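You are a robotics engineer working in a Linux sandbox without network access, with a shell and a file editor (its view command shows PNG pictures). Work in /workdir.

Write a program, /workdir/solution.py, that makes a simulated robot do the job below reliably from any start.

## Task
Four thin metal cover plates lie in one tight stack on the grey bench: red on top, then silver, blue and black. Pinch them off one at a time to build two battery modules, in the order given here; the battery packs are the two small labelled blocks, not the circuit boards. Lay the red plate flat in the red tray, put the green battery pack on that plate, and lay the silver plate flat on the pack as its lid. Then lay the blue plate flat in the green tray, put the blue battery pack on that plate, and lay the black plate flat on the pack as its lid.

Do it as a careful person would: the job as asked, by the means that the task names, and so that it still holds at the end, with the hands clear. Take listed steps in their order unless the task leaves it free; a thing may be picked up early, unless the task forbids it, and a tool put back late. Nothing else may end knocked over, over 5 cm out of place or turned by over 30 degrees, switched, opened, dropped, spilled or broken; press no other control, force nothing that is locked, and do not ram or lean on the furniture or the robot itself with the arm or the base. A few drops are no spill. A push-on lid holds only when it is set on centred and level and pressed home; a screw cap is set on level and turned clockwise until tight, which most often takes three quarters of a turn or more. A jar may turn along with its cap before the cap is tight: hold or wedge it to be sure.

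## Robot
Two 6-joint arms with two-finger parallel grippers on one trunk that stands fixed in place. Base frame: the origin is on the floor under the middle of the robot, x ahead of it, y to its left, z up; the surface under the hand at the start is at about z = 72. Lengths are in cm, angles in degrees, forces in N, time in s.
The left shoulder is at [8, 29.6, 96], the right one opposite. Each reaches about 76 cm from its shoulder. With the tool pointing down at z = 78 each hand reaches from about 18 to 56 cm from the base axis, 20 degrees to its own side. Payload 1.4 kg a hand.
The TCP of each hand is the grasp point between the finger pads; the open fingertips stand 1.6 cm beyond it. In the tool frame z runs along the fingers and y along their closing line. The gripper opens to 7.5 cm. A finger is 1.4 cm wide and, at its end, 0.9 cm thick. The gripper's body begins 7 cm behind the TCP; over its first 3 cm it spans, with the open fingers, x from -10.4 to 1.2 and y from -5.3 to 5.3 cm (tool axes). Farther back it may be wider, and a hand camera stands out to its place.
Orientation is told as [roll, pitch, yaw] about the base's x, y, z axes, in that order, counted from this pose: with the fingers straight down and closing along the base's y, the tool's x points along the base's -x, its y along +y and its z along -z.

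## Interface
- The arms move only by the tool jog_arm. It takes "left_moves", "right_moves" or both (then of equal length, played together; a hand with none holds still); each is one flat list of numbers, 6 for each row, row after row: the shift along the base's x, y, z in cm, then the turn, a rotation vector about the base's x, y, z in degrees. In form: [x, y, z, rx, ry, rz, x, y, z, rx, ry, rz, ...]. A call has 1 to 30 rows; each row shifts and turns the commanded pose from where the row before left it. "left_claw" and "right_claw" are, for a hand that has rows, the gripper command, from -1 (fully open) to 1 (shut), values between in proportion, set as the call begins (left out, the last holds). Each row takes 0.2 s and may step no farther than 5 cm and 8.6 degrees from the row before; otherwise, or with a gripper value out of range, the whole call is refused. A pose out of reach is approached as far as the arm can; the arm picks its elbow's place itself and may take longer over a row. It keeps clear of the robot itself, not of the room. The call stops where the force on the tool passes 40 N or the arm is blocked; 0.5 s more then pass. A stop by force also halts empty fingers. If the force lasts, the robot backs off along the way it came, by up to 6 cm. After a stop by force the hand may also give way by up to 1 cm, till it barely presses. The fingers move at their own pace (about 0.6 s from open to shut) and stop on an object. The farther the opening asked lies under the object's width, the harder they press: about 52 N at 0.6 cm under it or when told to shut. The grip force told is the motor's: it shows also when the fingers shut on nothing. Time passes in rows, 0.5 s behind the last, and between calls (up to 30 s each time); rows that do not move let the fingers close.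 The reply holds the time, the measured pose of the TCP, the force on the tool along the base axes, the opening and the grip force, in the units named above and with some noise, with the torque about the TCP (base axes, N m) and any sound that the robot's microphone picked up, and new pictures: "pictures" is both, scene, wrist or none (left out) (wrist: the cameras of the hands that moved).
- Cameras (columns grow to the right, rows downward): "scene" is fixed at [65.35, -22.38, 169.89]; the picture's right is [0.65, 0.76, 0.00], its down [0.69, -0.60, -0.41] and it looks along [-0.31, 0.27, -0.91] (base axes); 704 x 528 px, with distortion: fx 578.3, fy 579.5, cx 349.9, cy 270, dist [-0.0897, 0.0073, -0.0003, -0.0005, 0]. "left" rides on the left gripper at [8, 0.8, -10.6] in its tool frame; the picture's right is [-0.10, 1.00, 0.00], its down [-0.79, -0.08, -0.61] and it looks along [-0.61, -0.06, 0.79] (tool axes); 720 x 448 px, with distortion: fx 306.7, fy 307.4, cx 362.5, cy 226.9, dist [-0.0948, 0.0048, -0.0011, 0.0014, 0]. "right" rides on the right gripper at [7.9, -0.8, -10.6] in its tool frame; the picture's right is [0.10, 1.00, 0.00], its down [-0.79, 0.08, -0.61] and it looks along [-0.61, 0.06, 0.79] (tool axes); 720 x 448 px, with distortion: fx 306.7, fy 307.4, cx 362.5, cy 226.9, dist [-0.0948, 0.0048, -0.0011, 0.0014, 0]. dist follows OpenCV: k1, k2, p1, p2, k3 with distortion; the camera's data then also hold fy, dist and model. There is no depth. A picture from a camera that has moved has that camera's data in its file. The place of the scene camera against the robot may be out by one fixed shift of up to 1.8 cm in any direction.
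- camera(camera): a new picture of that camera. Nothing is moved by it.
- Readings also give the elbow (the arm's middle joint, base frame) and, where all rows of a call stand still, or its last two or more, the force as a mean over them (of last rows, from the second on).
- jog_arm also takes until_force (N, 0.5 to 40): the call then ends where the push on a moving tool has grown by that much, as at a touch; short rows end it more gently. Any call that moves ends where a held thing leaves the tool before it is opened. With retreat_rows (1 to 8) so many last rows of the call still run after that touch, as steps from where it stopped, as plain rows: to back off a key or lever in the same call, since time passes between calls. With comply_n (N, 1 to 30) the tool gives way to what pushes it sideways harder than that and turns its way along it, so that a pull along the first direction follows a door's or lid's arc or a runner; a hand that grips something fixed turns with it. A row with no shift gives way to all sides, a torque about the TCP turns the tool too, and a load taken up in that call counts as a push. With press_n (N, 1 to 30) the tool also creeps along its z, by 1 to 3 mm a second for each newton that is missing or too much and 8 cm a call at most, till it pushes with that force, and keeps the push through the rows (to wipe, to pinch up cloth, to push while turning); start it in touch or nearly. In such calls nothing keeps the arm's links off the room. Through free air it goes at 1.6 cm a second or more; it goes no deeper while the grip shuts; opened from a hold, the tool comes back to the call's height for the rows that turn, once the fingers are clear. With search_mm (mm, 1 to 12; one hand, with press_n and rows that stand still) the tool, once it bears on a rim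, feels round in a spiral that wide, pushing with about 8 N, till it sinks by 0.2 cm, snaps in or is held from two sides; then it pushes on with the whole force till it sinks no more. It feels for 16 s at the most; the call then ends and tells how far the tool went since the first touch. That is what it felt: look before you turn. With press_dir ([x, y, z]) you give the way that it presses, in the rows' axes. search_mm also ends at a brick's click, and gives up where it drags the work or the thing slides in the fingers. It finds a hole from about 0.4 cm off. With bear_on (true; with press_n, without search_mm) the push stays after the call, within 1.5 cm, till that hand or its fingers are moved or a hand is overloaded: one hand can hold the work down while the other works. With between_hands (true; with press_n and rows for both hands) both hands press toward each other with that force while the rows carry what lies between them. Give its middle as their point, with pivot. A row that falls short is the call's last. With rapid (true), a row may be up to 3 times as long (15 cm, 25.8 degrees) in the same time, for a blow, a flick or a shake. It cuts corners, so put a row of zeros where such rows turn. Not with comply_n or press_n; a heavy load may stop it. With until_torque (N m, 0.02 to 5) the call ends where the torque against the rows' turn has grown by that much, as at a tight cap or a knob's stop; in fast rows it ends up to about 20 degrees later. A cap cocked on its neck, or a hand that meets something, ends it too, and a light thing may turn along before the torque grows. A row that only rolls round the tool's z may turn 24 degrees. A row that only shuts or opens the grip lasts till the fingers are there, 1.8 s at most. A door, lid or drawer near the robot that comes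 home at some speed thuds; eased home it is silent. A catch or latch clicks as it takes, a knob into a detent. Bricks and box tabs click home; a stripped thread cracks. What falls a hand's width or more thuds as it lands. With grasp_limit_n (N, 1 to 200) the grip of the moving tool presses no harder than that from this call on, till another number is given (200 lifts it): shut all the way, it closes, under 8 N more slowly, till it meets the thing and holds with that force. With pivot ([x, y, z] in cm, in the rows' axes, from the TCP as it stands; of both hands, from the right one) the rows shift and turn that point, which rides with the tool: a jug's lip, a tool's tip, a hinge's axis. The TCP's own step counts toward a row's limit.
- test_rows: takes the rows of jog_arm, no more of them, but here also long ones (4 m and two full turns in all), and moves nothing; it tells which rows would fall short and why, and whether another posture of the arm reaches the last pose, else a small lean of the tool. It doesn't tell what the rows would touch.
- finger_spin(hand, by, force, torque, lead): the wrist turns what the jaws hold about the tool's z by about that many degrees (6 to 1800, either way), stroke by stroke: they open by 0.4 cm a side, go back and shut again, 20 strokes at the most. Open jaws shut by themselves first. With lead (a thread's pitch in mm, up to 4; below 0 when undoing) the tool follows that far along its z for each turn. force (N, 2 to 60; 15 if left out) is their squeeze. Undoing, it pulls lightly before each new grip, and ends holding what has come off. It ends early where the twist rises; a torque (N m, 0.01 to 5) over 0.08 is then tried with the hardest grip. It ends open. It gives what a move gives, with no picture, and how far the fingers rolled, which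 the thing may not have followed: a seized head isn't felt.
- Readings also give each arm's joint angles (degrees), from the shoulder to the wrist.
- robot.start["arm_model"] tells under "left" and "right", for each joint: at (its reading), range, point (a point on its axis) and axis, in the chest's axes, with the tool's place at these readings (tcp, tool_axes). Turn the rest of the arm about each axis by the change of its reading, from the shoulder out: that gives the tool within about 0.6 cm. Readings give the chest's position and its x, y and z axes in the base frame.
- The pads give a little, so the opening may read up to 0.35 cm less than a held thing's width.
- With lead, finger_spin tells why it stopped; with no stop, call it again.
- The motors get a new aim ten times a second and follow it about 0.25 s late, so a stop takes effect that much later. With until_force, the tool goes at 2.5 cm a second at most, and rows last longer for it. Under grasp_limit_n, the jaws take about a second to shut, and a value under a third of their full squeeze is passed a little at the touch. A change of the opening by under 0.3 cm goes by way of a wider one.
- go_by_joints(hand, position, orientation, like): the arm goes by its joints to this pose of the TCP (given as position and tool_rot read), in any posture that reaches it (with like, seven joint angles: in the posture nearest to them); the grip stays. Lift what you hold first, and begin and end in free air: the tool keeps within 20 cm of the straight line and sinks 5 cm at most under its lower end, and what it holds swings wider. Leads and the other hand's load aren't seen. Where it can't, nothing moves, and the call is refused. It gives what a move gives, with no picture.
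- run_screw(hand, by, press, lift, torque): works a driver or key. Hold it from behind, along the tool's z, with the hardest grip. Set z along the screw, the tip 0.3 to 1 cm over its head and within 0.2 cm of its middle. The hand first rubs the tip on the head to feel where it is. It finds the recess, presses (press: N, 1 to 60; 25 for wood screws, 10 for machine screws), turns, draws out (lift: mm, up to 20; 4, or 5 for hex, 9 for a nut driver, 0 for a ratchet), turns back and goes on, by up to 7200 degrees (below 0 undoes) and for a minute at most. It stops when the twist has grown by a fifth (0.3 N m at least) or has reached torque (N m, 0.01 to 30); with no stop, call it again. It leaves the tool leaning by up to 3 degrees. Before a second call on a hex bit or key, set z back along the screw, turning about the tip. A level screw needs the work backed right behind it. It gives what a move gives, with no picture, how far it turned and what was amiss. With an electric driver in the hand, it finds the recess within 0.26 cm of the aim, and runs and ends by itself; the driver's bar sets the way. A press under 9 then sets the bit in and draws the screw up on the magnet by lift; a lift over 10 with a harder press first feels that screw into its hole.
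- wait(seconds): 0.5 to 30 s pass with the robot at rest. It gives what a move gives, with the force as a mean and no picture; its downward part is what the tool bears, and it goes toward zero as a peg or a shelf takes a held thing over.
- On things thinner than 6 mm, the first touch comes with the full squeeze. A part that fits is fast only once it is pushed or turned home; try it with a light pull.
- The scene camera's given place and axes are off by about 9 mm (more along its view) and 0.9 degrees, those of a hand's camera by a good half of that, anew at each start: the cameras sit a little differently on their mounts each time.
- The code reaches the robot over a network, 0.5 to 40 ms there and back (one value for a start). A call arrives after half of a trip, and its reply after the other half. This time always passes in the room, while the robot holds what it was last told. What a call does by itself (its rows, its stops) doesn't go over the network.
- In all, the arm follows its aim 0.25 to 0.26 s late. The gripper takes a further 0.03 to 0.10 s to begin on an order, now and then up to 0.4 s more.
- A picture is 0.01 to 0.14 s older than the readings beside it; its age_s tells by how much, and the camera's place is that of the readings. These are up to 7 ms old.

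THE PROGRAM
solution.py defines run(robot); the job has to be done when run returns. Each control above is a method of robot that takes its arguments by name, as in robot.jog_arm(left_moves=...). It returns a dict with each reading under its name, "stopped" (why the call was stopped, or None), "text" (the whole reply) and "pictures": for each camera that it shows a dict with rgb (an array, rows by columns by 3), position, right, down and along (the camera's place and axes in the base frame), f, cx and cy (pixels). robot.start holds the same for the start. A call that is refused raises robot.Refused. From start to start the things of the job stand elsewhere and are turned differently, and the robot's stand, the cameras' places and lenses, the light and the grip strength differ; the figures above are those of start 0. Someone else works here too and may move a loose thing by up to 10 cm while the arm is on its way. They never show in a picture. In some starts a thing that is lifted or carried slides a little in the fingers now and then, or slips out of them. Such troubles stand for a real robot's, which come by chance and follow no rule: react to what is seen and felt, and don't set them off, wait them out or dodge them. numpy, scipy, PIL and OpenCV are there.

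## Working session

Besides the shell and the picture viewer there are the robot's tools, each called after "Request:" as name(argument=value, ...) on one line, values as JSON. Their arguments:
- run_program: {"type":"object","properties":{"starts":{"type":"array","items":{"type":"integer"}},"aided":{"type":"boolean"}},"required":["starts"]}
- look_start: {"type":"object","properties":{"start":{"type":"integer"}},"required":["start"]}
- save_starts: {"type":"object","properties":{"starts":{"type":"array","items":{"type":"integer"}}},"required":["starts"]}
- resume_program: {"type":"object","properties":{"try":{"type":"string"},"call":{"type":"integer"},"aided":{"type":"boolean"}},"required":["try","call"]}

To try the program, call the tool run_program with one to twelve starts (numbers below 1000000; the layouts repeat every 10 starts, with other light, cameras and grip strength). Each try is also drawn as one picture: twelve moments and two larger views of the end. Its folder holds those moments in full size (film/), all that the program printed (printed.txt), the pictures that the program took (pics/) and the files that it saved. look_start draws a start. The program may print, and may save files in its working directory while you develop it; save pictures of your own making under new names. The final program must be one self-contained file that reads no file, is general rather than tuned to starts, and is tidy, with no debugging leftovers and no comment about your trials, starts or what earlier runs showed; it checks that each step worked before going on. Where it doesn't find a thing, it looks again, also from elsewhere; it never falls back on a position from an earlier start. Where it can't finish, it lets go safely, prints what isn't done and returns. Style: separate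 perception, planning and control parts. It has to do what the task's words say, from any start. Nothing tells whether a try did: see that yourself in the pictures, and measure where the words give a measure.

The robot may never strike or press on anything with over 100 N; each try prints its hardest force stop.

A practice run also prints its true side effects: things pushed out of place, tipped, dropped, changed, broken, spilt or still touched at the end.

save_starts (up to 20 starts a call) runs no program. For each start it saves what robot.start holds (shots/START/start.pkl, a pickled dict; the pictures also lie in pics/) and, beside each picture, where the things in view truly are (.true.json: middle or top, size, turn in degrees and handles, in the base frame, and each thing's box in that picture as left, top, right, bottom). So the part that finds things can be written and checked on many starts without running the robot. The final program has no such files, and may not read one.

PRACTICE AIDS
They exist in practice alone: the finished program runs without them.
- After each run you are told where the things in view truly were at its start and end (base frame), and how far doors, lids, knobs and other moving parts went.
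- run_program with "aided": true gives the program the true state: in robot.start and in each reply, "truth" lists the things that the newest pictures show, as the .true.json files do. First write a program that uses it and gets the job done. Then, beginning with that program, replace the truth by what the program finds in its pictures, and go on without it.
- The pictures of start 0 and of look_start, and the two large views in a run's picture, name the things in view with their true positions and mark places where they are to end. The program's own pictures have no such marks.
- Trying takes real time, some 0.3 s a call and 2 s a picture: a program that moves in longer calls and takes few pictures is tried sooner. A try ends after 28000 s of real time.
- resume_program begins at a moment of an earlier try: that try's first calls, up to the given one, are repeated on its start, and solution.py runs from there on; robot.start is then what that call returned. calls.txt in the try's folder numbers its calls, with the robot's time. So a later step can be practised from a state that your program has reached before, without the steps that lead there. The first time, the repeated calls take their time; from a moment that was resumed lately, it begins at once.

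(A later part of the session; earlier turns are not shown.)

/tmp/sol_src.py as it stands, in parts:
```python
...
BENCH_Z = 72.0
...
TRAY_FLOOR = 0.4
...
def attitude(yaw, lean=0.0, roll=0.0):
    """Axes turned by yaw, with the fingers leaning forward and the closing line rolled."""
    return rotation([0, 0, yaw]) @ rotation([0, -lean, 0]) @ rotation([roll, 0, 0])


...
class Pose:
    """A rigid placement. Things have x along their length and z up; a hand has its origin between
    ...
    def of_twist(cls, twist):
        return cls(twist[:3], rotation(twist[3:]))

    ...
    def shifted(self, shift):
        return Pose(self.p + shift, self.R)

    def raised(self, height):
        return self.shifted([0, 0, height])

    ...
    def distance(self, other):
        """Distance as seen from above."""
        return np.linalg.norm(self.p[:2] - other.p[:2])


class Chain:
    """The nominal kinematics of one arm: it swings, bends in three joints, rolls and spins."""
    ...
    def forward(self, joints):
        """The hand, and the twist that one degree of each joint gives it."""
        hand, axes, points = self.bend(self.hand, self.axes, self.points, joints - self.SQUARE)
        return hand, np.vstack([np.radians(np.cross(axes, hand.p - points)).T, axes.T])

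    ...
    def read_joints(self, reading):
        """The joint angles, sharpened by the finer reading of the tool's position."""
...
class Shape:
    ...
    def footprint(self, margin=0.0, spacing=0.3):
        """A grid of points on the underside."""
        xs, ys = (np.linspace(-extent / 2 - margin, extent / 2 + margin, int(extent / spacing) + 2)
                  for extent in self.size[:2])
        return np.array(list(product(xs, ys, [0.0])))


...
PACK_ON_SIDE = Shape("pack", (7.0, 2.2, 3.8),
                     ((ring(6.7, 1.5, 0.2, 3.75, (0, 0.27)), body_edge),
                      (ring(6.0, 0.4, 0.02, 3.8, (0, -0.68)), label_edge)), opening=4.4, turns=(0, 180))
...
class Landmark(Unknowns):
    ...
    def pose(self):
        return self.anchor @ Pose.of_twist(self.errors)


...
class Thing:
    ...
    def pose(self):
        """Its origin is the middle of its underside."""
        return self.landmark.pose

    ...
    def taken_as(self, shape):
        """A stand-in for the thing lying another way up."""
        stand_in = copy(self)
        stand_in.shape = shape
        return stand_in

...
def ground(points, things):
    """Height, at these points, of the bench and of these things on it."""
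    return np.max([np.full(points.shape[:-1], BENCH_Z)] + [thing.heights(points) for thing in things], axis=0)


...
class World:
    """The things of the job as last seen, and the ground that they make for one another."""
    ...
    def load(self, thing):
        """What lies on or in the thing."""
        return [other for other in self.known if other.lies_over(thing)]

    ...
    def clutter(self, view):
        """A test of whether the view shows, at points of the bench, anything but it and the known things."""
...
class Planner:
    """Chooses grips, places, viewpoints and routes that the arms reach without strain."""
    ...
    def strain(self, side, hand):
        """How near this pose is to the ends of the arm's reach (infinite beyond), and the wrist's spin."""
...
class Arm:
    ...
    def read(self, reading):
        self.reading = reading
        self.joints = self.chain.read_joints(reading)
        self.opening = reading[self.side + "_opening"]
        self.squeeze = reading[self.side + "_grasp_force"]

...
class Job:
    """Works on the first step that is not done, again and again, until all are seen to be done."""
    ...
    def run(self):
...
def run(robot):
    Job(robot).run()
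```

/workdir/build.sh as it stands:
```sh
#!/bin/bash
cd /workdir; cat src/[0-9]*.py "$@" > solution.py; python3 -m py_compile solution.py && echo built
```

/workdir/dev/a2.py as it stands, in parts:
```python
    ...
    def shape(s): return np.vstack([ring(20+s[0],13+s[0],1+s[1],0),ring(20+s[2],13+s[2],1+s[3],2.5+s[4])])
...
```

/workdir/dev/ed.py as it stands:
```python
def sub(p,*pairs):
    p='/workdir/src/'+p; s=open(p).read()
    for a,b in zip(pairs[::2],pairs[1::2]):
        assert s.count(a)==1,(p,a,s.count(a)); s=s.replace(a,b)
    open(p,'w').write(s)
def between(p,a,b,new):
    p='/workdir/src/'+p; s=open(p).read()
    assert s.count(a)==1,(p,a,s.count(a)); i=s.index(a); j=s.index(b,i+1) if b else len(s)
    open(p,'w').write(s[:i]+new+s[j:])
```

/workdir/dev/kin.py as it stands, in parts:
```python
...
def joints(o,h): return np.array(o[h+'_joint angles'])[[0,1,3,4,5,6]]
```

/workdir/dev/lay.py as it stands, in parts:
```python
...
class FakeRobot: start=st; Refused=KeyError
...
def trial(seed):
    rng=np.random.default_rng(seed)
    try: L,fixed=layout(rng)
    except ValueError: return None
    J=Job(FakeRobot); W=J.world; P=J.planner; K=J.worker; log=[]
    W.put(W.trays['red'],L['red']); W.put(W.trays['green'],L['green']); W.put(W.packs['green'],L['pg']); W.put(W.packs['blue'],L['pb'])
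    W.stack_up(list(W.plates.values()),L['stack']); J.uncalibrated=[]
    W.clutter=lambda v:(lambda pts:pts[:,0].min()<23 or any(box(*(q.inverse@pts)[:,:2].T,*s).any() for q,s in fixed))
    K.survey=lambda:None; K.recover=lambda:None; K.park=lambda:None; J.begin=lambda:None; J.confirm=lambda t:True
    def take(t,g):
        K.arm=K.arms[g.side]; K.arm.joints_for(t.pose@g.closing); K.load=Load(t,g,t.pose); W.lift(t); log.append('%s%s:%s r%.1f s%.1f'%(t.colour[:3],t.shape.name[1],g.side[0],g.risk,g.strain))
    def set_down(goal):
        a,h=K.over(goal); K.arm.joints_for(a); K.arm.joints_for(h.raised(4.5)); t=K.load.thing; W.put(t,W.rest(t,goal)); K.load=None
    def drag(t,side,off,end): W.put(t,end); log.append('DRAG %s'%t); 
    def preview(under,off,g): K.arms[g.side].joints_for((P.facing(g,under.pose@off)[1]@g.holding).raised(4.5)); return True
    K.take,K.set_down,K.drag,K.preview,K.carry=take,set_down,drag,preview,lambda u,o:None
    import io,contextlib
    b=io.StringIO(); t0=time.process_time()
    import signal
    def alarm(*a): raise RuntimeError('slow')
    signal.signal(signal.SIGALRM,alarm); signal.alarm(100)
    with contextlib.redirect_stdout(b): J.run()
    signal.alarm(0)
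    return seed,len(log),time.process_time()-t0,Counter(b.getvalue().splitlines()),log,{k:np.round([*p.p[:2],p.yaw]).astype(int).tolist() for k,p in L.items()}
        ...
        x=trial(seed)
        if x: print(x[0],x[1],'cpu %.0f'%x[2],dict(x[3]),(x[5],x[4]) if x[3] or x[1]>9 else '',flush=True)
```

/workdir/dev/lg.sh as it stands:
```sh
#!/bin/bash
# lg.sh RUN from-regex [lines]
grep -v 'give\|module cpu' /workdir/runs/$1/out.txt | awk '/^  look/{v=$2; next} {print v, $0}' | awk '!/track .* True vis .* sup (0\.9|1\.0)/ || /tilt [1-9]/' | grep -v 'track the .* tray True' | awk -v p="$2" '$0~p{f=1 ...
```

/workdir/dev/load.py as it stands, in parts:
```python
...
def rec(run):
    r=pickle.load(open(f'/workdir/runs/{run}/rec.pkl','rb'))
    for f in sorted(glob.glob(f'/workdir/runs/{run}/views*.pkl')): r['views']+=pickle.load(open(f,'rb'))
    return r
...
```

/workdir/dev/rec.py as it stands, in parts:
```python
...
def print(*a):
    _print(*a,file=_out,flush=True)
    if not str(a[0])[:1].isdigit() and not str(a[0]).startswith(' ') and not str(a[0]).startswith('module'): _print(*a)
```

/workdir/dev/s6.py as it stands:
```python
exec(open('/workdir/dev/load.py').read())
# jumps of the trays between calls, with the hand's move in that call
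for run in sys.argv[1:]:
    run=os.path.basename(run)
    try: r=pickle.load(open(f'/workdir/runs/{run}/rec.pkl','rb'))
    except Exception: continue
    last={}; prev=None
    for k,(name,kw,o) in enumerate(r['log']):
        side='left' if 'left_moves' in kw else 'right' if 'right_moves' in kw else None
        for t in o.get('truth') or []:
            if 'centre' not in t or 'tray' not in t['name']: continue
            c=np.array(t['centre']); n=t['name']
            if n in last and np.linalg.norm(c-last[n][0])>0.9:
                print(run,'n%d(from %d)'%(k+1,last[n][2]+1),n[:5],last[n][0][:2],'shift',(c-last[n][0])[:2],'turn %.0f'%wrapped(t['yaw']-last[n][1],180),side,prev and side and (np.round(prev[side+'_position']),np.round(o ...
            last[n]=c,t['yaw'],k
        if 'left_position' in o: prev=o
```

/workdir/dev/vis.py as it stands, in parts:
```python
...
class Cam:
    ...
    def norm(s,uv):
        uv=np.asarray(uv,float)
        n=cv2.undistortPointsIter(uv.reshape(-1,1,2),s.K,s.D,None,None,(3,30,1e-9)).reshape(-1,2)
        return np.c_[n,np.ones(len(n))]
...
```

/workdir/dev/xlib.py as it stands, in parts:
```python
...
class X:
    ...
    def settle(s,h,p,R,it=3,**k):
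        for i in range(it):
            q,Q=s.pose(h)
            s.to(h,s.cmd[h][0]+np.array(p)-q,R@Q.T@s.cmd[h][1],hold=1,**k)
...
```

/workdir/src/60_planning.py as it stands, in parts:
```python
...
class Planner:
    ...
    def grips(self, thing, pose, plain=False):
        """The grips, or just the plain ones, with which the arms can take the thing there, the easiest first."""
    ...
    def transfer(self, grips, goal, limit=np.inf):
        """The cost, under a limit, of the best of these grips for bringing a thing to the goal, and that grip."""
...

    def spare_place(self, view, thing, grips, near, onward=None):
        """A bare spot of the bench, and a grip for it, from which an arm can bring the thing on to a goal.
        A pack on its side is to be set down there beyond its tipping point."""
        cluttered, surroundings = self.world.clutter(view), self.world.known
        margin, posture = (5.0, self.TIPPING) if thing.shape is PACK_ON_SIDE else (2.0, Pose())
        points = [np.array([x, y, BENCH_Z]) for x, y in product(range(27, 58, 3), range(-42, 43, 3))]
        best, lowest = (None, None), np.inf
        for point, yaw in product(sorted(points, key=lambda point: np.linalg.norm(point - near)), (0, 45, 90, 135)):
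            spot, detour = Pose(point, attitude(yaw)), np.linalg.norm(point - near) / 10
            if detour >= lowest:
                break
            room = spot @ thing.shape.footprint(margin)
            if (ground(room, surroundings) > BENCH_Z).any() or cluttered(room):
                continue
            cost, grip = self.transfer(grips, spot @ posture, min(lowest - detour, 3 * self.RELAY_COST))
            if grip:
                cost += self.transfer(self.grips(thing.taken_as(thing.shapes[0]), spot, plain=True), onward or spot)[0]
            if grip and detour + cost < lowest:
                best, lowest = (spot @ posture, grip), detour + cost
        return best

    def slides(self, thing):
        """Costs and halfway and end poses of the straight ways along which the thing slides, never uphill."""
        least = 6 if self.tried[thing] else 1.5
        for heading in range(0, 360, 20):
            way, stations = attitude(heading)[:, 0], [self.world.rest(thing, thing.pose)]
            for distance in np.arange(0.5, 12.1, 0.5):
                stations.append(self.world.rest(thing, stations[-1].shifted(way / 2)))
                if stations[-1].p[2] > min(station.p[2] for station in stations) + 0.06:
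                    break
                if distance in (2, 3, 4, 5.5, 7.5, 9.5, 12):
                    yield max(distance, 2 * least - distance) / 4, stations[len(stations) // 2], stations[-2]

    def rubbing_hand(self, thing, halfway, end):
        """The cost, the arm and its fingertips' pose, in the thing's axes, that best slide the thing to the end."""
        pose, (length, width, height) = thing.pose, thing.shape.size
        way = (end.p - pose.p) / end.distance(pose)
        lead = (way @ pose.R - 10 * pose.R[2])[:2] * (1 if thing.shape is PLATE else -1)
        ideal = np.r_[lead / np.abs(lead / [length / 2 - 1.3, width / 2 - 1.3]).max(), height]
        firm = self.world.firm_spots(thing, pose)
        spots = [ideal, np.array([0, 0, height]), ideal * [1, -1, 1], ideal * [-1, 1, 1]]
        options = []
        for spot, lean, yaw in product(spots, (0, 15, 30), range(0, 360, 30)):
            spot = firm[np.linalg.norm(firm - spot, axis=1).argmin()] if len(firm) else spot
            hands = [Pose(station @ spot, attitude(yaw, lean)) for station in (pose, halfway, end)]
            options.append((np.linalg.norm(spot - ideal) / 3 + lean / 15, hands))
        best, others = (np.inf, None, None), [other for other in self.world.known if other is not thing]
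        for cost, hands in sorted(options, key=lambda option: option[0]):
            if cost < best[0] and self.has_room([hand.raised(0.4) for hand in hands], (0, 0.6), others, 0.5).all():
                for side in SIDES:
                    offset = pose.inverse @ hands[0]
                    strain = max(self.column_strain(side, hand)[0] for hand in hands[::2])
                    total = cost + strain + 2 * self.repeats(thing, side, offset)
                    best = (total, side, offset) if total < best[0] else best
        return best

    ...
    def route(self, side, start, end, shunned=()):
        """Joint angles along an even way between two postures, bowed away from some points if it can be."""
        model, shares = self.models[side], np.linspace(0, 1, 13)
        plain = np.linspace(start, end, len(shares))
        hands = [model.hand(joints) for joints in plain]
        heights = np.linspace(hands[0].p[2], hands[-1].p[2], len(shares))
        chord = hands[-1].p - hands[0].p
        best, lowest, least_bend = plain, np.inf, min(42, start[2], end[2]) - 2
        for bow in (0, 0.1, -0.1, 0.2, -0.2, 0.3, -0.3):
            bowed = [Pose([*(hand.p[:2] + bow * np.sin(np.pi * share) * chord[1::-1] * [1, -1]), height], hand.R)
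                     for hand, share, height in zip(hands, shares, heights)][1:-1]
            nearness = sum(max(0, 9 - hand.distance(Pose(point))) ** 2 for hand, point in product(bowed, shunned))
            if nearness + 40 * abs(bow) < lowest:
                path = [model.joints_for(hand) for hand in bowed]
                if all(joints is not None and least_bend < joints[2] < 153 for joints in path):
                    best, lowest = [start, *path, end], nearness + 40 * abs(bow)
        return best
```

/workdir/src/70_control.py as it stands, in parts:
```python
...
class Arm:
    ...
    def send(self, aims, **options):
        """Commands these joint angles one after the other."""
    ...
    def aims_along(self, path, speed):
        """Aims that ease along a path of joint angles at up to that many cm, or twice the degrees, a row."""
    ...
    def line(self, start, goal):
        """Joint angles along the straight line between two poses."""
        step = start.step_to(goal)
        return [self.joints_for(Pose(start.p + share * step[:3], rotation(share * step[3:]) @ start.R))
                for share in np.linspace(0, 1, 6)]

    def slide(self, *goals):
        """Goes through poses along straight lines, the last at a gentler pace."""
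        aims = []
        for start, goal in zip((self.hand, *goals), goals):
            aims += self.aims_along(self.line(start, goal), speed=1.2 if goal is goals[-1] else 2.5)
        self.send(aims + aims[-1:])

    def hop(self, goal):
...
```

```bash
cd /workdir; export OMP_NUM_THREADS=1 OPENBLAS_NUM_THREADS=1; timeout 300 python -c "
import cProfile,pstats,sys
sys.argv=['x']; __name__='x'
exec(open('dev/lay.py').read())
cProfile.run('print(trial(29)[1:3])','/tmp/prof')
pstats.Stats('/tmp/prof').sort_stats('cumtime').print_stats(28)
" | cut -c1-130 | grep -v '^$' | tail -32
```

```text
         17804242 function calls (17800602 primitive calls) in 99.994 seconds
   Ordered by: cumulative time
   List reduced from 361 to 28 due to restriction <28>
   ncalls  tottime  percall  cumtime  percall filename:lineno(function)
        1    0.000    0.000  100.027  100.027 {built-in method builtins.exec}
        1    0.000    0.000  100.027  100.027 <string>:1(<module>)
        1    0.000    0.000  100.027  100.027 <string>:27(trial)
        1    0.000    0.000  100.002  100.002 /tmp/sol_src.py:1973(run)
        5    0.000    0.000   99.991   19.998 /tmp/sol_src.py:1964(attempt)
        3    0.003    0.001   99.991   33.330 /tmp/sol_src.py:1945(advance)
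        3    0.009    0.003   99.977   33.326 /tmp/sol_src.py:1920(work_on)
        3    0.000    0.000   51.624   17.208 /tmp/sol_src.py:1904(loosen)
        2    0.000    0.000   51.618   25.809 /tmp/sol_src.py:1882(drag)
        2    0.011    0.005   51.618   25.809 /tmp/sol_src.py:1298(drag)
    43944    0.340    0.000   46.091    0.001 /tmp/sol_src.py:1112(column_strain)
    46948    0.440    0.000   45.691    0.001 /tmp/sol_src.py:1102(strain)
    46954    0.512    0.000   45.076    0.001 /tmp/sol_src.py:639(joints_for)
      349    0.316    0.001   40.463    0.116 /tmp/sol_src.py:1159(grips)
        2    0.004    0.002   39.785   19.893 /tmp/sol_src.py:1866(place_on)
       30    0.348    0.012   39.250    1.308 /tmp/sol_src.py:1268(rubbing_hand)
        2    0.044    0.022   35.907   17.954 /tmp/sol_src.py:1212(module_place)
     5350    3.711    0.001   33.770    0.006 /tmp/sol_src.py:1117(has_room)
    46954   11.484    0.000   32.034    0.001 /tmp/sol_src.py:175(inverse)
     8704    0.373    0.000   21.789    0.003 /tmp/sol_src.py:806(ground)
    52305    8.242    0.000   20.430    0.000 /tmp/sol_src.py:781(heights)
23647/22107    0.071    0.000   15.526    0.001 {built-in method builtins.max}
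    25814    0.057    0.000   15.457    0.001 /tmp/sol_src.py:1286(<genexpr>)
      689    0.114    0.000   13.146    0.019 /tmp/sol_src.py:1201(transfer)
     6697    0.175    0.000   12.977    0.002 /tmp/sol_src.py:1193(facing)
   630061   11.447    0.000   12.834    0.000 /tmp/sol_src.py:100(__matmul__)
     1396    0.009    0.000   12.561    0.009 /tmp/sol_src.py:1167(<genexpr>)
      132    0.009    0.000    9.938    0.075 /tmp/sol_src.py:1291(drawback)
```

```bash
cd /workdir; python - <<'EOF'
exec(open('dev/ed.py').read())
between('60_planning.py','    def spare_place(self','    def slides(self','''    def spare_place(self, view, thing, grips, near, onward=None):
        """A bare spot, and a grip for it, from which an arm can bring the thing on to a goal; on its way
        there it may also rest in a tray. A pack on its side is to be set down beyond its tipping point."""
        cluttered, surroundings = self.world.clutter(view), self.world.known
        margin, posture = (5.0, self.TIPPING) if thing.shape is PACK_ON_SIDE else (2.0, Pose())
        points = [np.array([x, y, BENCH_Z]) for x, y in product(range(27, 58, 3), range(-42, 43, 3))]
        best, lowest = (None, None), np.inf
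        for point, yaw in product(sorted(points, key=lambda point: np.linalg.norm(point - near)), (0, 45, 90, 135)):
            spot, detour = Pose(point, attitude(yaw)), np.linalg.norm(point - near) / 10
            if detour >= lowest:
                break
            room = spot @ thing.shape.footprint(margin)
            heights = ground(room, surroundings) - BENCH_Z
            if onward and np.allclose(heights, TRAY_FLOOR):
                spot, detour = spot.raised(TRAY_FLOOR), detour + 4
            elif (heights > 0).any() or cluttered(room):
                continue
            cost, grip = self.transfer(grips, spot @ posture, min(lowest - detour, 3 * self.RELAY_COST))
            if grip:
                cost += self.transfer(self.grips(thing.taken_as(thing.shapes[0]), spot, plain=True), onward or spot)[0]
            if grip and detour + cost < lowest:
                best, lowest = (spot @ posture, grip), detour + cost
        return best

''')
s=open('dev/lay.py').read().replace('signal.alarm(100)','signal.alarm(260)').replace("x[3] or x[1]>9","x[3] or x[1]>9 or len(sys.argv)==2"); open('dev/lay.py','w').write(s)
EOF
export OMP_NUM_THREADS=1 OPENBLAS_NUM_THREADS=1; (timeout 540 python dev/lay.py 42,7 > /tmp/l0.txt 2>&1 &  timeout 540 python dev/lay.py 29,22 > /tmp/l1.txt 2>&1; wait); cat /tmp/l0.txt /tmp/l1.txt | cut -c1-620
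```

```text
42 8 cpu 63 {} ({'stack': [44, -22, -90], 'green': [42, -8, 0], 'red': [43, 14, -52], 'pg': [58, 29, -110], 'pb': [29, 8, 66]}, ['redl:r r0.6 s0.0', 'redl:l r1.9 s0.7', 'grea:l r0.8 s0.1', 'sill:r r0.6 s0.0', 'sill:l r1.9 s0.7', 'blul:r r0.6 s0.0', 'blua:r r0.0 s0.0', 'blal:r r0.6 s0.0'])
7 2 cpu 234 {'there is no way to take the green pack': 1, 'The job cannot go on: slow.': 1, 'Not done: the green pack on the red plate.': 1, 'Not done: the silver plate on the green pack.': 1, 'Not done: the blue plate on the green tray.': 1, 'Not done: the blue pack on the blue plate.': 1, 'Not done: the black plate on the blue pack.': 1} ({'stack': [49, -22, -90], 'green': [47, -8, 0], 'red': [42, 18, 105], 'pg': [67, 10, -122], 'pb': [29, 4, 5]}, ['redl:r r0.6 s0.0', 'redl:l r0.6 s0.0'])
29 2 cpu 218 {'there is no way to take the green pack': 1, 'The job cannot go on: slow.': 1, 'Not done: the green pack on the red plate.': 1, 'Not done: the silver plate on the green pack.': 1, 'Not done: the blue plate on the green tray.': 1, 'Not done: the blue pack on the blue plate.': 1, 'Not done: the black plate on the blue pack.': 1} ({'stack': [49, -27, -90], 'green': [40, -13, -173], 'red': [43, 18, 130], 'pg': [67, 6, -30], 'pb': [50, 28, 120]}, ['redl:r r0.6 s0.0', 'redl:l r0.6 s0.0'])
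22 9 cpu 78 {} ({'stack': [49, -27, -90], 'green': [48, -6, -161], 'red': [45, 18, 43], 'pg': [36, 26, 72], 'pb': [64, 20, 127]}, ['redl:r r0.6 s0.0', 'redl:l r0.6 s0.0', 'grea:l r0.0 s0.0', 'sill:r r0.6 s0.0', 'sill:l r0.6 s0.0', 'blul:r r0.6 s0.0', 'DRAG the blue pack', 'blua:l r1.4 s0.2', 'blal:r r0.6 s0.0'])
```

```bash
cd /workdir; cat > /tmp/a.py <<'EOF'
exec(open('/workdir/dev/load.py').read())
st=rec('044_start250')['start']; W=World(st); P=Planner(W); s=P.models['left'].shoulder.p; print(s,P.models['left'].chain.limits.tolist())
for lean in (0,7,14,24,30,38,45):
    for up in (0,6):
        rs=[r for r in np.arange(45,80,.5) if np.isfinite(P.strain('left',Pose([s[0]+r,s[1],74.2+up],attitude(0,lean)))[0])]
        h=Pose([0,0,74.2],attitude(0,lean))
        print(lean,up,max(rs),(h@P.HAND_CORNERS)[:,2].min().round(1),end=' | ')
    print()
EOF
python /tmp/a.py
```

```text
[ 6.02 29.99 91.9 ] [[-148.0, 173.0], [-88.0, 118.0], [2.0, 175.0], [-88.0, 88.0], [2.0, 178.0], [-118.0, 118.0]]
0 0 48.5 82.8 | 0 6 47.5 82.8 | 
7 0 51.5 82.8 | 7 6 50.5 82.8 | 
14 0 54.5 81.4 | 14 6 54.0 81.4 | 
24 0 59.0 79.1 | 24 6 58.5 79.1 | 
30 0 62.0 77.6 | 30 6 61.0 77.6 | 
38 0 65.0 75.6 | 38 6 64.5 75.6 | 
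45 0 68.0 73.8 | 45 6 67.5 73.8 | 
```

```bash
cd /workdir; python - <<'EOF'
exec(open('dev/ed.py').read())
sub('60_planning.py',"product(spots, (0, 15, 30), range(0, 360, 30))","product(spots, (0, 15, 30, 37), range(0, 360, 30))")
EOF
cat > dev/far.py <<'EOF'


# ---- dev: push the blue pack far out first ----
_FAR=dict(n=0)
_work_on=Job.work_on
def _work_on2(j,thing,under):
    pk=j.world.packs['blue']; s=j.planner.models['left'].shoulder
    if _FAR['n']<4 and pk.pose.distance(s)<63:
        _FAR['n']+=1
        way=(pk.pose.p-s.p)*[1,1,0]; way/=np.linalg.norm(way)
        for d in np.arange(min(64.5-pk.pose.distance(s),8),1,-0.7):
            end=pk.pose.shifted(d*way); c,side,off=j.planner.rubbing_hand(pk,pk.pose.shifted(d*way/2),end)
            if side:
                print('PUSH OUT',pk.pose.p,'r %.1f by %.1f'%(pk.pose.distance(s),d),'tilt %.0f'%off.tilt,off.p); j.worker.drag(pk,side,off,end); return
        _FAR['n']=9
    if _FAR['n']<10: _FAR['n']=10; print('PACK NOW',pk.pose.p,'r %.1f'%pk.pose.distance(s))
    return _work_on(j,thing,under)
Job.work_on=_work_on2
EOF
./build.sh dev/rec.py dev/hook.py dev/far.py
export OMP_NUM_THREADS=1 OPENBLAS_NUM_THREADS=1; (timeout 540 python dev/lay.py 7 > /tmp/l0.txt 2>&1 &  timeout 540 python dev/lay.py 29 > /tmp/l1.txt 2>&1; wait); cat /tmp/l0.txt /tmp/l1.txt | cut -c1-620
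```

```text
built
7 9 cpu 52 {} ({'stack': [49, -22, -90], 'green': [47, -8, 0], 'red': [42, 18, 105], 'pg': [67, 10, -122], 'pb': [29, 4, 5]}, ['redl:r r0.6 s0.0', 'redl:l r0.6 s0.0', 'DRAG the green pack', 'grea:l r0.0 s0.2', 'sill:r r0.6 s0.0', 'sill:l r0.6 s0.0', 'blul:r r0.6 s0.0', 'blua:r r0.0 s0.0', 'blal:r r0.6 s0.0'])
29 9 cpu 70 {} ({'stack': [49, -27, -90], 'green': [40, -13, -173], 'red': [43, 18, 130], 'pg': [67, 6, -30], 'pb': [50, 28, 120]}, ['redl:r r0.6 s0.0', 'redl:l r0.6 s0.0', 'DRAG the green pack', 'grea:l r1.4 s0.7', 'sill:r r0.6 s0.0', 'sill:l r0.6 s0.0', 'blul:r r0.6 s0.0', 'blua:l r0.6 s0.0', 'blal:r r0.6 s0.0'])
```

Request:
run_program(starts=[252,256,262], aided=true)

```text
start 252: the program ran to its end; ended at 655 s after 321 calls; force stops 0; side effects: none; picture: runs/045_start252/film.png
truly, at the start (base frame, cm): aluminium plate middle [49.0, -27.0, 72.7], turned -90.0 degrees; red rework tray middle [42.8, 13.1, 73.2], turned 45.0 degrees; battery pack middle [42.9, 29.4, 73.1], turned 86.0 degrees; aluminium plate middle [49.0, -27.0, 72.5], turned -90.0 degrees; aluminium plate middle [49.0, -27.0, 72.3], turned -90.0 degrees; green pass tray middle [47.0, -13.0, 73.2], turned 0.0 degrees; battery pack middle [65.0, 20.9, 73.1], turned -110.0 degrees; aluminium plate middle [49.0, -27.0, 72.1], turned -90.0 degrees; inspect button middle [70.0, 37.0, 78.7], slid to -0.0 (shut 0.0, open 0.4); circuit board middle [63.0, -27.0, 72.9], turned -86.0 degrees
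truly, at the end (base frame, cm): aluminium plate middle [39.9, 9.9, 72.5], turned -60.0 degrees; red rework tray middle [42.8, 13.1, 73.2], turned 45.0 degrees; aluminium plate middle [39.6, 9.9, 74.9], turned -60.0 degrees; aluminium plate middle [46.9, -12.5, 72.5], turned -90.0 degrees; green pass tray middle [47.0, -13.1, 73.2], turned 0.0 degrees; battery pack middle [46.8, -12.6, 73.7], turned -179.0 degrees; aluminium plate middle [46.6, -12.3, 74.9], turned -90.0 degrees; flash button middle [64.2, -49.0, 77.2], slid to -0.0 (shut 0.0, open 0.4); test button middle [64.2, -44.0, 77.2], slid to -0.0 (shut 0.0, open 0.4); engrave button middle [70.0, 45.0, 78.7], slid to -0.0 (shut 0.0, open 0.4); inspect button middle [70.0, 37.0, 78.7], slid to -0.0 (shut 0.0, open 0.4); circuit board middle [63.0, -27.0, 72.9], turned -86.0 degrees
truly, parts that move: inspect button slides from 0 (shut) to 4 (open) mm: -0 at the start, -0 to -0 on the way, -0 at the end; engrave button slides from 0 (shut) to 4 (open) mm: -0 at the start, -0 to -0 on the way, -0 at the end; main switch turns from 0 (shut) to 90 (open) degrees: 0 at the start, 0 to 0 on the way, 0 at the end; flash button slides from 0 (shut) to 4 (open) mm: -0 at the start, -0 to -0 on the way, -0 at the end; test button slides from 0 (shut) to 4 (open) mm: -0 at the start, -0 to -0 on the way, -0 at the end; reset button slides from 0 (shut) to 4 (open) mm: -0 at the start, -0 to -0 on the way, -0 at the end; kitchen scale tare button slides from 0 (shut) to 2 (open) mm: -0 at the start, -0 to -0 on the way, -0 at the end; tablet okay key slides from 0 (shut) to 2 (open) mm: -0 at the start, -0 to -0 on the way, -0 at the end
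PUSH OUT [64.78 21.03 72.  ] r 59.5 by 5.0 tilt 37 [-2.13 -0.37  2.2 ]
DRAG the blue pack n26 [64.78 21.03 72.  ] tilt 0 to [69.77 20.27 72.  ]
PUSH OUT [68.08 20.71 72.  ] r 62.8 by 1.7 tilt 37 [-2.13 -0.37  2.2 ]
DRAG the blue pack n43 [68.08 20.71 72.  ] tilt 0 to [69.8  20.45 72.  ]
PACK NOW [69.25 20.53 72.  ] r 64.0
the green pack has been moved
DRAG the blue pack n237 [69.4  20.59 72.  ] tilt 0 to [62.82 18.19 72.  ]
end n321 t655 cpu 113

start 256: the program ran to its end; ended at 721 s after 343 calls; force stops 0; side effects: none; picture: runs/045_start256/film.png
truly, at the start (base frame, cm): aluminium plate middle [44.0, -27.0, 72.7], turned -90.0 degrees; red rework tray middle [43.3, 8.1, 73.2], turned 19.0 degrees; battery pack middle [33.9, 29.2, 73.1], turned 43.0 degrees; aluminium plate middle [44.0, -27.0, 72.5], turned -90.0 degrees; aluminium plate middle [44.0, -27.0, 72.3], turned -90.0 degrees; green pass tray middle [47.2, -12.3, 73.2], turned -4.0 degrees; battery pack middle [60.3, 13.8, 73.1], turned -31.0 degrees; aluminium plate middle [44.0, -27.0, 72.1], turned -90.0 degrees; test button middle [59.2, -44.0, 77.2], slid to -0.0 (shut 0.0, open 0.4); inspect button middle [65.0, 37.0, 78.7], slid to -0.0 (shut 0.0, open 0.4); flash button middle [59.2, -49.0, 77.2], slid to -0.0 (shut 0.0, open 0.4); circuit board middle [58.0, -27.0, 72.9], turned -86.0 degrees; reset button middle [73.0, 34.5, 78.7], slid to -0.0 (shut 0.0, open 0.4); engrave button middle [65.0, 45.0, 78.7], slid to -0.0 (shut 0.0, open 0.4)
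truly, at the end (base frame, cm): aluminium plate middle [41.6, 7.3, 72.5], turned -56.0 degrees; red rework tray middle [43.1, 8.0, 73.2], turned 19.0 degrees; battery pack middle [41.7, 7.2, 73.7], turned 34.0 degrees; aluminium plate middle [41.6, 7.6, 74.9], turned -56.0 degrees; aluminium plate middle [50.8, -13.4, 72.5], turned -94.0 degrees; green pass tray middle [47.2, -12.3, 73.2], turned -4.0 degrees; battery pack middle [50.6, -13.4, 73.7], turned -4.0 degrees; aluminium plate middle [50.5, -13.1, 74.9], turned -94.0 degrees; flash button middle [59.2, -49.0, 77.2], slid to -0.0 (shut 0.0, open 0.4); test button middle [59.2, -44.0, 77.2], slid to -0.0 (shut 0.0, open 0.4); engrave button middle [65.0, 45.0, 78.7], slid to -0.0 (shut 0.0, open 0.4); circuit board middle [58.0, -27.0, 72.9], turned -86.0 degrees; inspect button middle [65.0, 37.0, 78.7], slid to -0.0 (shut 0.0, open 0.4); tester lid clamp middle [67.1, -61.8, 81.7], turned to 90.0 degrees (shut 0.0, open 90.0); hex key middle [65.5, -31.0, 72.2], turned -85.0 degrees; tester lid middle [72.8, -52.0, 80.0], turned to -0.0 degrees (shut 0.0, open 100.0)
truly, parts that move: test button slides from 0 (shut) to 4 (open) mm: -0 at the start, -0 to -0 on the way, -0 at the end; inspect button slides from 0 (shut) to 4 (open) mm: -0 at the start, -0 to -0 on the way, -0 at the end; flash button slides from 0 (shut) to 4 (open) mm: -0 at the start, -0 to -0 on the way, -0 at the end; reset button slides from 0 (shut) to 4 (open) mm: -0 at the start, -0 to -0 on the way, -0 at the end; engrave button slides from 0 (shut) to 4 (open) mm: -0 at the start, -0 to -0 on the way, -0 at the end; main switch turns from 0 (shut) to 90 (open) degrees: 0 at the start, 0 to 0 on the way, 0 at the end; tester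 lid clamp turns from 0 (shut) to 90 (open) degrees: 90 at the start, 90 to 90 on the way, 90 at the end; kitchen scale tare button slides from 0 (shut) to 2 (open) mm: -0 at the start, -0 to -0 on the way, -0 at the end
PUSH OUT [60.54 13.17 72.  ] r 57.1 by 7.4 tilt 37 [-0.27  0.62  2.2 ]
DRAG the blue pack n27 [60.54 13.17 72.  ] tilt 0 to [67.64 10.98 72.  ]
PUSH OUT [64.38 11.66 72.  ] r 61.2 by 3.3 tilt 37 [-0.27  0.62  2.2 ]
DRAG the blue pack n45 [64.38 11.66 72.  ] tilt 0 to [67.55 10.66 72.  ]
PACK NOW [66.12 11.09 72.  ] r 63.0
the right arm stopped: stopped in row 13 (right hand): the held thing left the tool; the commanded pose is now the measured one
DRAG the blue pack n218 [66.18 11.2  72.  ] tilt 0 to [57.73 14.27 72.  ]
DRAG the blue pack n236 [64.53 11.57 72.  ] tilt 0 to [57.95 13.96 72.  ]
ASIDE the blue pack True
end n343 t721 cpu 126

start 262: the program ran to its end; ended at 720 s after 360 calls; force stops 0; side effects: none; picture: runs/045_start262/film.png
truly, at the start (base frame, cm): aluminium plate middle [49.0, -27.0, 72.7], turned -90.0 degrees; red rework tray middle [42.8, 13.1, 73.2], turned 45.0 degrees; battery pack middle [42.9, 29.4, 73.1], turned 86.0 degrees; aluminium plate middle [49.0, -27.0, 72.5], turned -90.0 degrees; aluminium plate middle [49.0, -27.0, 72.3], turned -90.0 degrees; green pass tray middle [47.0, -13.0, 73.2], turned 0.0 degrees; battery pack middle [65.0, 20.9, 73.1], turned -110.0 degrees; aluminium plate middle [49.0, -27.0, 72.1], turned -90.0 degrees; circuit board middle [63.0, -27.0, 72.9], turned -86.0 degrees
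truly, at the end (base frame, cm): aluminium plate middle [40.1, 9.8, 72.5], turned -60.0 degrees; red rework tray middle [42.8, 13.1, 73.2], turned 45.0 degrees; aluminium plate middle [39.8, 9.6, 74.9], turned -61.0 degrees; aluminium plate middle [46.8, -13.9, 72.5], turned -94.0 degrees; green pass tray middle [46.8, -14.4, 73.2], turned -5.0 degrees; battery pack middle [46.8, -13.8, 73.7], turned 176.0 degrees; aluminium plate middle [46.5, -13.7, 74.9], turned -94.0 degrees; flash button middle [64.2, -49.0, 77.2], slid to -0.0 (shut 0.0, open 0.4); test button middle [64.2, -44.0, 77.2], slid to -0.0 (shut 0.0, open 0.4); inspect button middle [70.0, 37.0, 78.7], slid to -0.0 (shut 0.0, open 0.4); circuit board middle [63.0, -27.0, 72.9], turned -86.0 degrees
truly, parts that move: engrave button slides from 0 (shut) to 4 (open) mm: -0 at the start, -0 to -0 on the way, -0 at the end; main switch turns from 0 (shut) to 90 (open) degrees: 0 at the start, 0 to 0 on the way, 0 at the end; inspect button slides from 0 (shut) to 4 (open) mm: -0 at the start, -0 to -0 on the way, -0 at the end; flash button slides from 0 (shut) to 4 (open) mm: -0 at the start, -0 to -0 on the way, -0 at the end; test button slides from 0 (shut) to 4 (open) mm: -0 at the start, -0 to -0 on the way, -0 at the end; reset button slides from 0 (shut) to 4 (open) mm: -0 at the start, -0 to -0 on the way, -0 at the end; kitchen scale tare button slides from 0 (shut) to 2 (open) mm: -0 at the start, -0 to -0 on the way, -0 at the end; tablet okay key slides from 0 (shut) to 2 (open) mm: -0 at the start, -0 to -0 on the way, -0 at the end
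PUSH OUT [64.83 22.02 72.  ] r 59.4 by 5.1 tilt 37 [-2.13 -0.37  2.2 ]
DRAG the blue pack n26 [64.83 22.02 72.  ] tilt 0 to [69.92 21.33 72.  ]
PUSH OUT [68.4  21.74 72.  ] r 62.9 by 1.6 tilt 37 [-2.13 -0.37  2.2 ]
DRAG the blue pack n43 [68.4  21.74 72.  ] tilt 0 to [69.95 21.54 72.  ]
PACK NOW [69.92 21.47 72.  ] r 64.5
DRAG the blue pack n211 [69.81 21.77 72.  ] tilt 0 to [63.23 19.38 72.  ]
the place for the blue pack is out of reach
ASIDE the blue pack True
the blue pack has been moved
end n360 t720 cpu 124
```

```bash
cd /workdir; dev/lg.sh 045_start262 'DRAG the blue pack n211' 40; python dev/s6.py runs/045_start* | sed 's/array//g'
```

```text
v44 DRAG the blue pack n211 [69.81 21.77 72.  ] tilt 0 to [63.23 19.38 72.  ]
v46  FIND the blue pack n222 [59.23 67.23 15.38 23.38]
v47     seek the blue pack  True cpu 1.4 merit 0.99 vis 1.00 at [66.12 20.46 72.  ] err [-0.23  1.67  0.  ] yaw 1 tilt 0/0
v49  TAKE the blue pack n230 t468 left deep risk 2.4 strain 0.5 [  0.48   0.     0.81   0.   -31.     0.  ]
v51   clasp True n237 t482 [ 0.19 -0.09  0.46  0.05  0.21  0.03] 3.72 30.9
v51     track the green tray False vis 0.68 sup 0.10 sur 0 err [0.43 2.57 0.06] yaw 6 tilt 0/0
v51     seek the green tray  True cpu 0.6 merit 0.90 vis 0.84 at [ 47.04 -13.44  72.  ] err [0.24 0.97 0.05] yaw 1 tilt 0/0
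v52     track the blue plate None  err [ 0.34  0.66 -0.01] yaw 0 tilt 0/0
v52 the place for the blue pack is out of reach
v52   let go n246 t504 [-0.08 -0.    0.12 -0.02  0.23 -0.16]
v53   RESULT the blue pack [-0.08 -0.01  0.   -0.02  0.04 -0.55]
v53 ASIDE the blue pack True
v54   spare cpu 4.1 [ 48.   0.  72.   0.   0. 135.]
v54  TAKE the blue pack n253 t516 left deep risk 2.4 strain 0.5 [  0.48   0.     0.81   0.   -31.     0.  ]
v56   clasp True n261 t537 [0.16 0.19 0.4  0.11 0.17 0.13] 3.75 31.6
v56   let go n268 t551 [-0.23  0.11  0.03  0.16  0.23  0.03]
v57   RESULT the blue pack [  0.37  -0.21  -0.     0.01  -0.01 179.48]
v58  TAKE the blue pack n277 t570 right deep risk 0.0 strain 0.0 [  0.    0.    0.6   0.    0.  180. ]
v59     track the blue pack False  err [-8.52  1.68 -0.  ] yaw 0 tilt 0/0
v59     seek the blue pack  True cpu 1.5 merit 0.86 vis 0.62 at [56.47 -0.04 72.  ] err [ 0.06  1.26 -0.  ] yaw 1 tilt 0/0
v59 the blue pack has been moved
v59  FIND the blue pack n280 [52.46 60.46 -4.04  3.96]
v60     seek the blue pack  True cpu 1.7 merit 1.00 vis 1.00 at [56.56 -0.19 72.  ] err [ 0.13  1.09 -0.  ] yaw 1 tilt 0/0
v62  TAKE the blue pack n288 t596 right deep risk 3.1 strain 0.2 [  0.     0.     1.08  -0.   -21.94 178.66]
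v64   clasp True n295 t609 [-0.16 -0.12  0.15 -0.29  0.19  0.04] 3.83 36.6
v65   let go n303 t623 [ 0.07  0.09  0.8   0.24 -0.12 -0.19]
v66     track the blue pack True vis 0.71 sup 0.75 sur 0 err [0.27 1.03 0.  ] yaw 1 tilt 0/0
v66   RESULT the blue pack [  0.13   0.01   0.01  -0.15   0.08 179.74]
v67     track the blue pack True vis 0.72 sup 0.75 sur 1 err [0.24 1.08 0.  ] yaw 1 tilt 0/0
v67  TAKE the black plate n311 t632 right shallow risk 0.6 strain 0.0 [0.  0.  0.1 0.  0.  0. ]
v70   felt -0.45 deeper 0.00 [ 0.    0.   -0.45 -0.24 -0.    0.  ]
v70     shut [-0.02  0.16 -0.04] 4.92 14.8
v70   pinch True n339 t669 [-0.02  0.16 -0.04  0.36 -0.02 -0.18] 4.92 14.8
v71     track the blue pack True vis 0.24 sup 0.71 sur 2 err [ 0.24  1.12 -0.  ] yaw 1 tilt 0/0
v71   let go n348 t683 [-0.08  0.17 -0.05  0.33  0.2   0.03]
v72   RESULT the black plate [   0.01   -0.21    0.     -0.08    0.01 -179.78]
v73     track the green pack None  err [-0.18  1.29 -0.  ] yaw 1 tilt 0/0
v73     track the red plate None  err [-0.16  1.07 -0.01] yaw 1 tilt 0/0
v74     track the black plate True vis 0.96 sup 0.81 sur 2 err [0.18 1.07 0.  ] yaw 1 tilt 0/0
v74     track the blue pack None  err [ 0.15  1.12 -0.  ] yaw 1 tilt 0/0
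045_start262 n240(from 239) green [ 47.2 -13. ] shift [-0.4 -1.4] turn -5 left (([66., 19., 78.]), ([ 46.4, -12.9,  79.2]), 3.72)
```

```bash
cd /workdir; cat > /tmp/a.py <<'EOF'
exec(open('/workdir/dev/load.py').read())
run='045_start262'; r=rec(run)
ch=Chain(r['start'],'left')
V=r['views'][51]; h0=Pose.of_twist(V['hand']); off=h0@ch.forward(V['joints'])[0].inverse
for k in range(235,243):
    name,kw,o=r['log'][k]
    if 'left_position' not in o: continue
    j=ch.read_joints(o); h=off@ch.forward(j)[0]; print(k+1,len(kw.get('left_moves',[]))//6,'t%.1f'%o['time_s'],h.p,j,[(t['centre'],t['yaw'],t['tilt']) for t in o.get('truth',[]) if 'pack' in t['name'] and t['centre'][0]>45])
rows=np.reshape(r['log'][239][1]['left_moves'],(-1,6)); print(np.cumsum(rows,0)[::2,:3].T)
EOF
python /tmp/a.py; grep -n "def follow" -A4 src/70_control.py
```

```text
236 10 t480.7 [66.39 20.36 73.28] [10.31 74.87 41.4  32.12 87.68 -3.3 ] [([66.3, 18.8, 73.1], -105.0, 0)]
237 1 t481.8 [66.46 20.4  73.3 ] [10.26 74.9  41.33 32.04 87.68 -3.32] [([66.3, 18.6, 73.1], -105.0, 0)]
238 3 t482.9 [66.42 20.41 73.59] [10.26 74.83 40.71 32.98 87.7  -3.28] [([66.2, 18.6, 73.4], -105.0, 0)]
239 9 t485.3 [66.02 20.45 76.75] [10.29 72.17 38.41 39.02 87.79 -3.29] [([65.8, 18.8, 76.4], -105.0, 1)]
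240 26 t491.1 [ 46.46 -12.05  77.88] [ 43.17  73.1   33.28  50.56  67.67 -41.3 ] [([46.7, -12.6, 77.3], -179.0, 1)]
242 26 t497.7 [65.99 20.68 76.93] [10.09 71.12 40.21 37.99 87.72 -3.61] [([65.7, 18.9, 76.6], -105.0, 1)]
243 11 t500.5 [65.95 20.58 73.97] [10.2  73.35 42.59 33.22 87.7  -3.69] [([65.8, 18.9, 73.8], -105.0, 1)]
[[ -0.89  -1.66  -3.41  -6.26 -10.03 -14.11 -17.62 -19.64 -19.91 -19.91 -19.91 -19.91 -19.91]
 [ -0.56  -3.26  -8.13 -14.26 -20.53 -25.9  -29.71 -31.64 -31.89 -31.89 -31.89 -31.89 -31.89]
 [ -1.97  -1.87  -1.82  -1.7   -1.46  -1.21  -1.    -0.89  -0.88  -0.88  -0.88  -0.88  -0.88]]
90:    def follow(self, path):
91-        """Swings along a path of joint angles; the straighter the elbow gets, the longer it takes to settle."""
92-        aims = self.aims_along(path, speed=4.5)
93-        self.send(aims + aims[-1:] * int(np.interp(min(joints[2] for joints in path), (30, 55), (12, 1))))
94-
```

```bash
cd /workdir; python - <<'EOF'
exec(open('dev/ed.py').read())
sub('70_control.py',
'''    def follow(self, path):
        """Swings along a path of joint angles; the straighter the elbow gets, the longer it takes to settle."""
        aims = self.aims_along(path, speed=4.5)
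        self.send(aims + aims[-1:] * int(np.interp(min(joints[2] for joints in path), (30, 55), (12, 1))))
''','''    def play(self, aims):
        """Commands aims and dwells on the last; the straighter the elbow gets, the longer it takes to settle."""
        self.send(aims + aims[-1:] * int(np.interp(min(aim[2] for aim in aims), (30, 55), (12, 1))))

    def follow(self, path):
        """Swings along a path of joint angles."""
        self.play(self.aims_along(path, speed=4.5))
''',
'''            aims += self.aims_along(self.line(start, goal), speed=1.2 if goal is goals[-1] else 2.5)
        self.send(aims + aims[-1:])
''','''            aims += self.aims_along(self.line(start, goal), speed=1.2 if goal is goals[-1] else 2.5)
        self.play(aims)
''')
sub('60_planning.py',
'''        """Joint angles along an even way between two postures, bowed away from some points if it can be."""''',
'''        """Joint angles along a flat arch between two postures, bowed away from some points if it can be."""''',
'''        heights = np.linspace(hands[0].p[2], hands[-1].p[2], len(shares))
        chord = hands[-1].p - hands[0].p
''','''        chord = hands[-1].p - hands[0].p
        arch = min(0.6, hands[0].distance(hands[-1]) / 25) * np.sqrt(np.sin(np.pi * shares).clip(0))
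        heights = hands[0].p[2] + shares * chord[2] + arch
''')
EOF
./build.sh dev/rec.py dev/hook.py; awk 'length>120' src/*.py
```

```text
built
```

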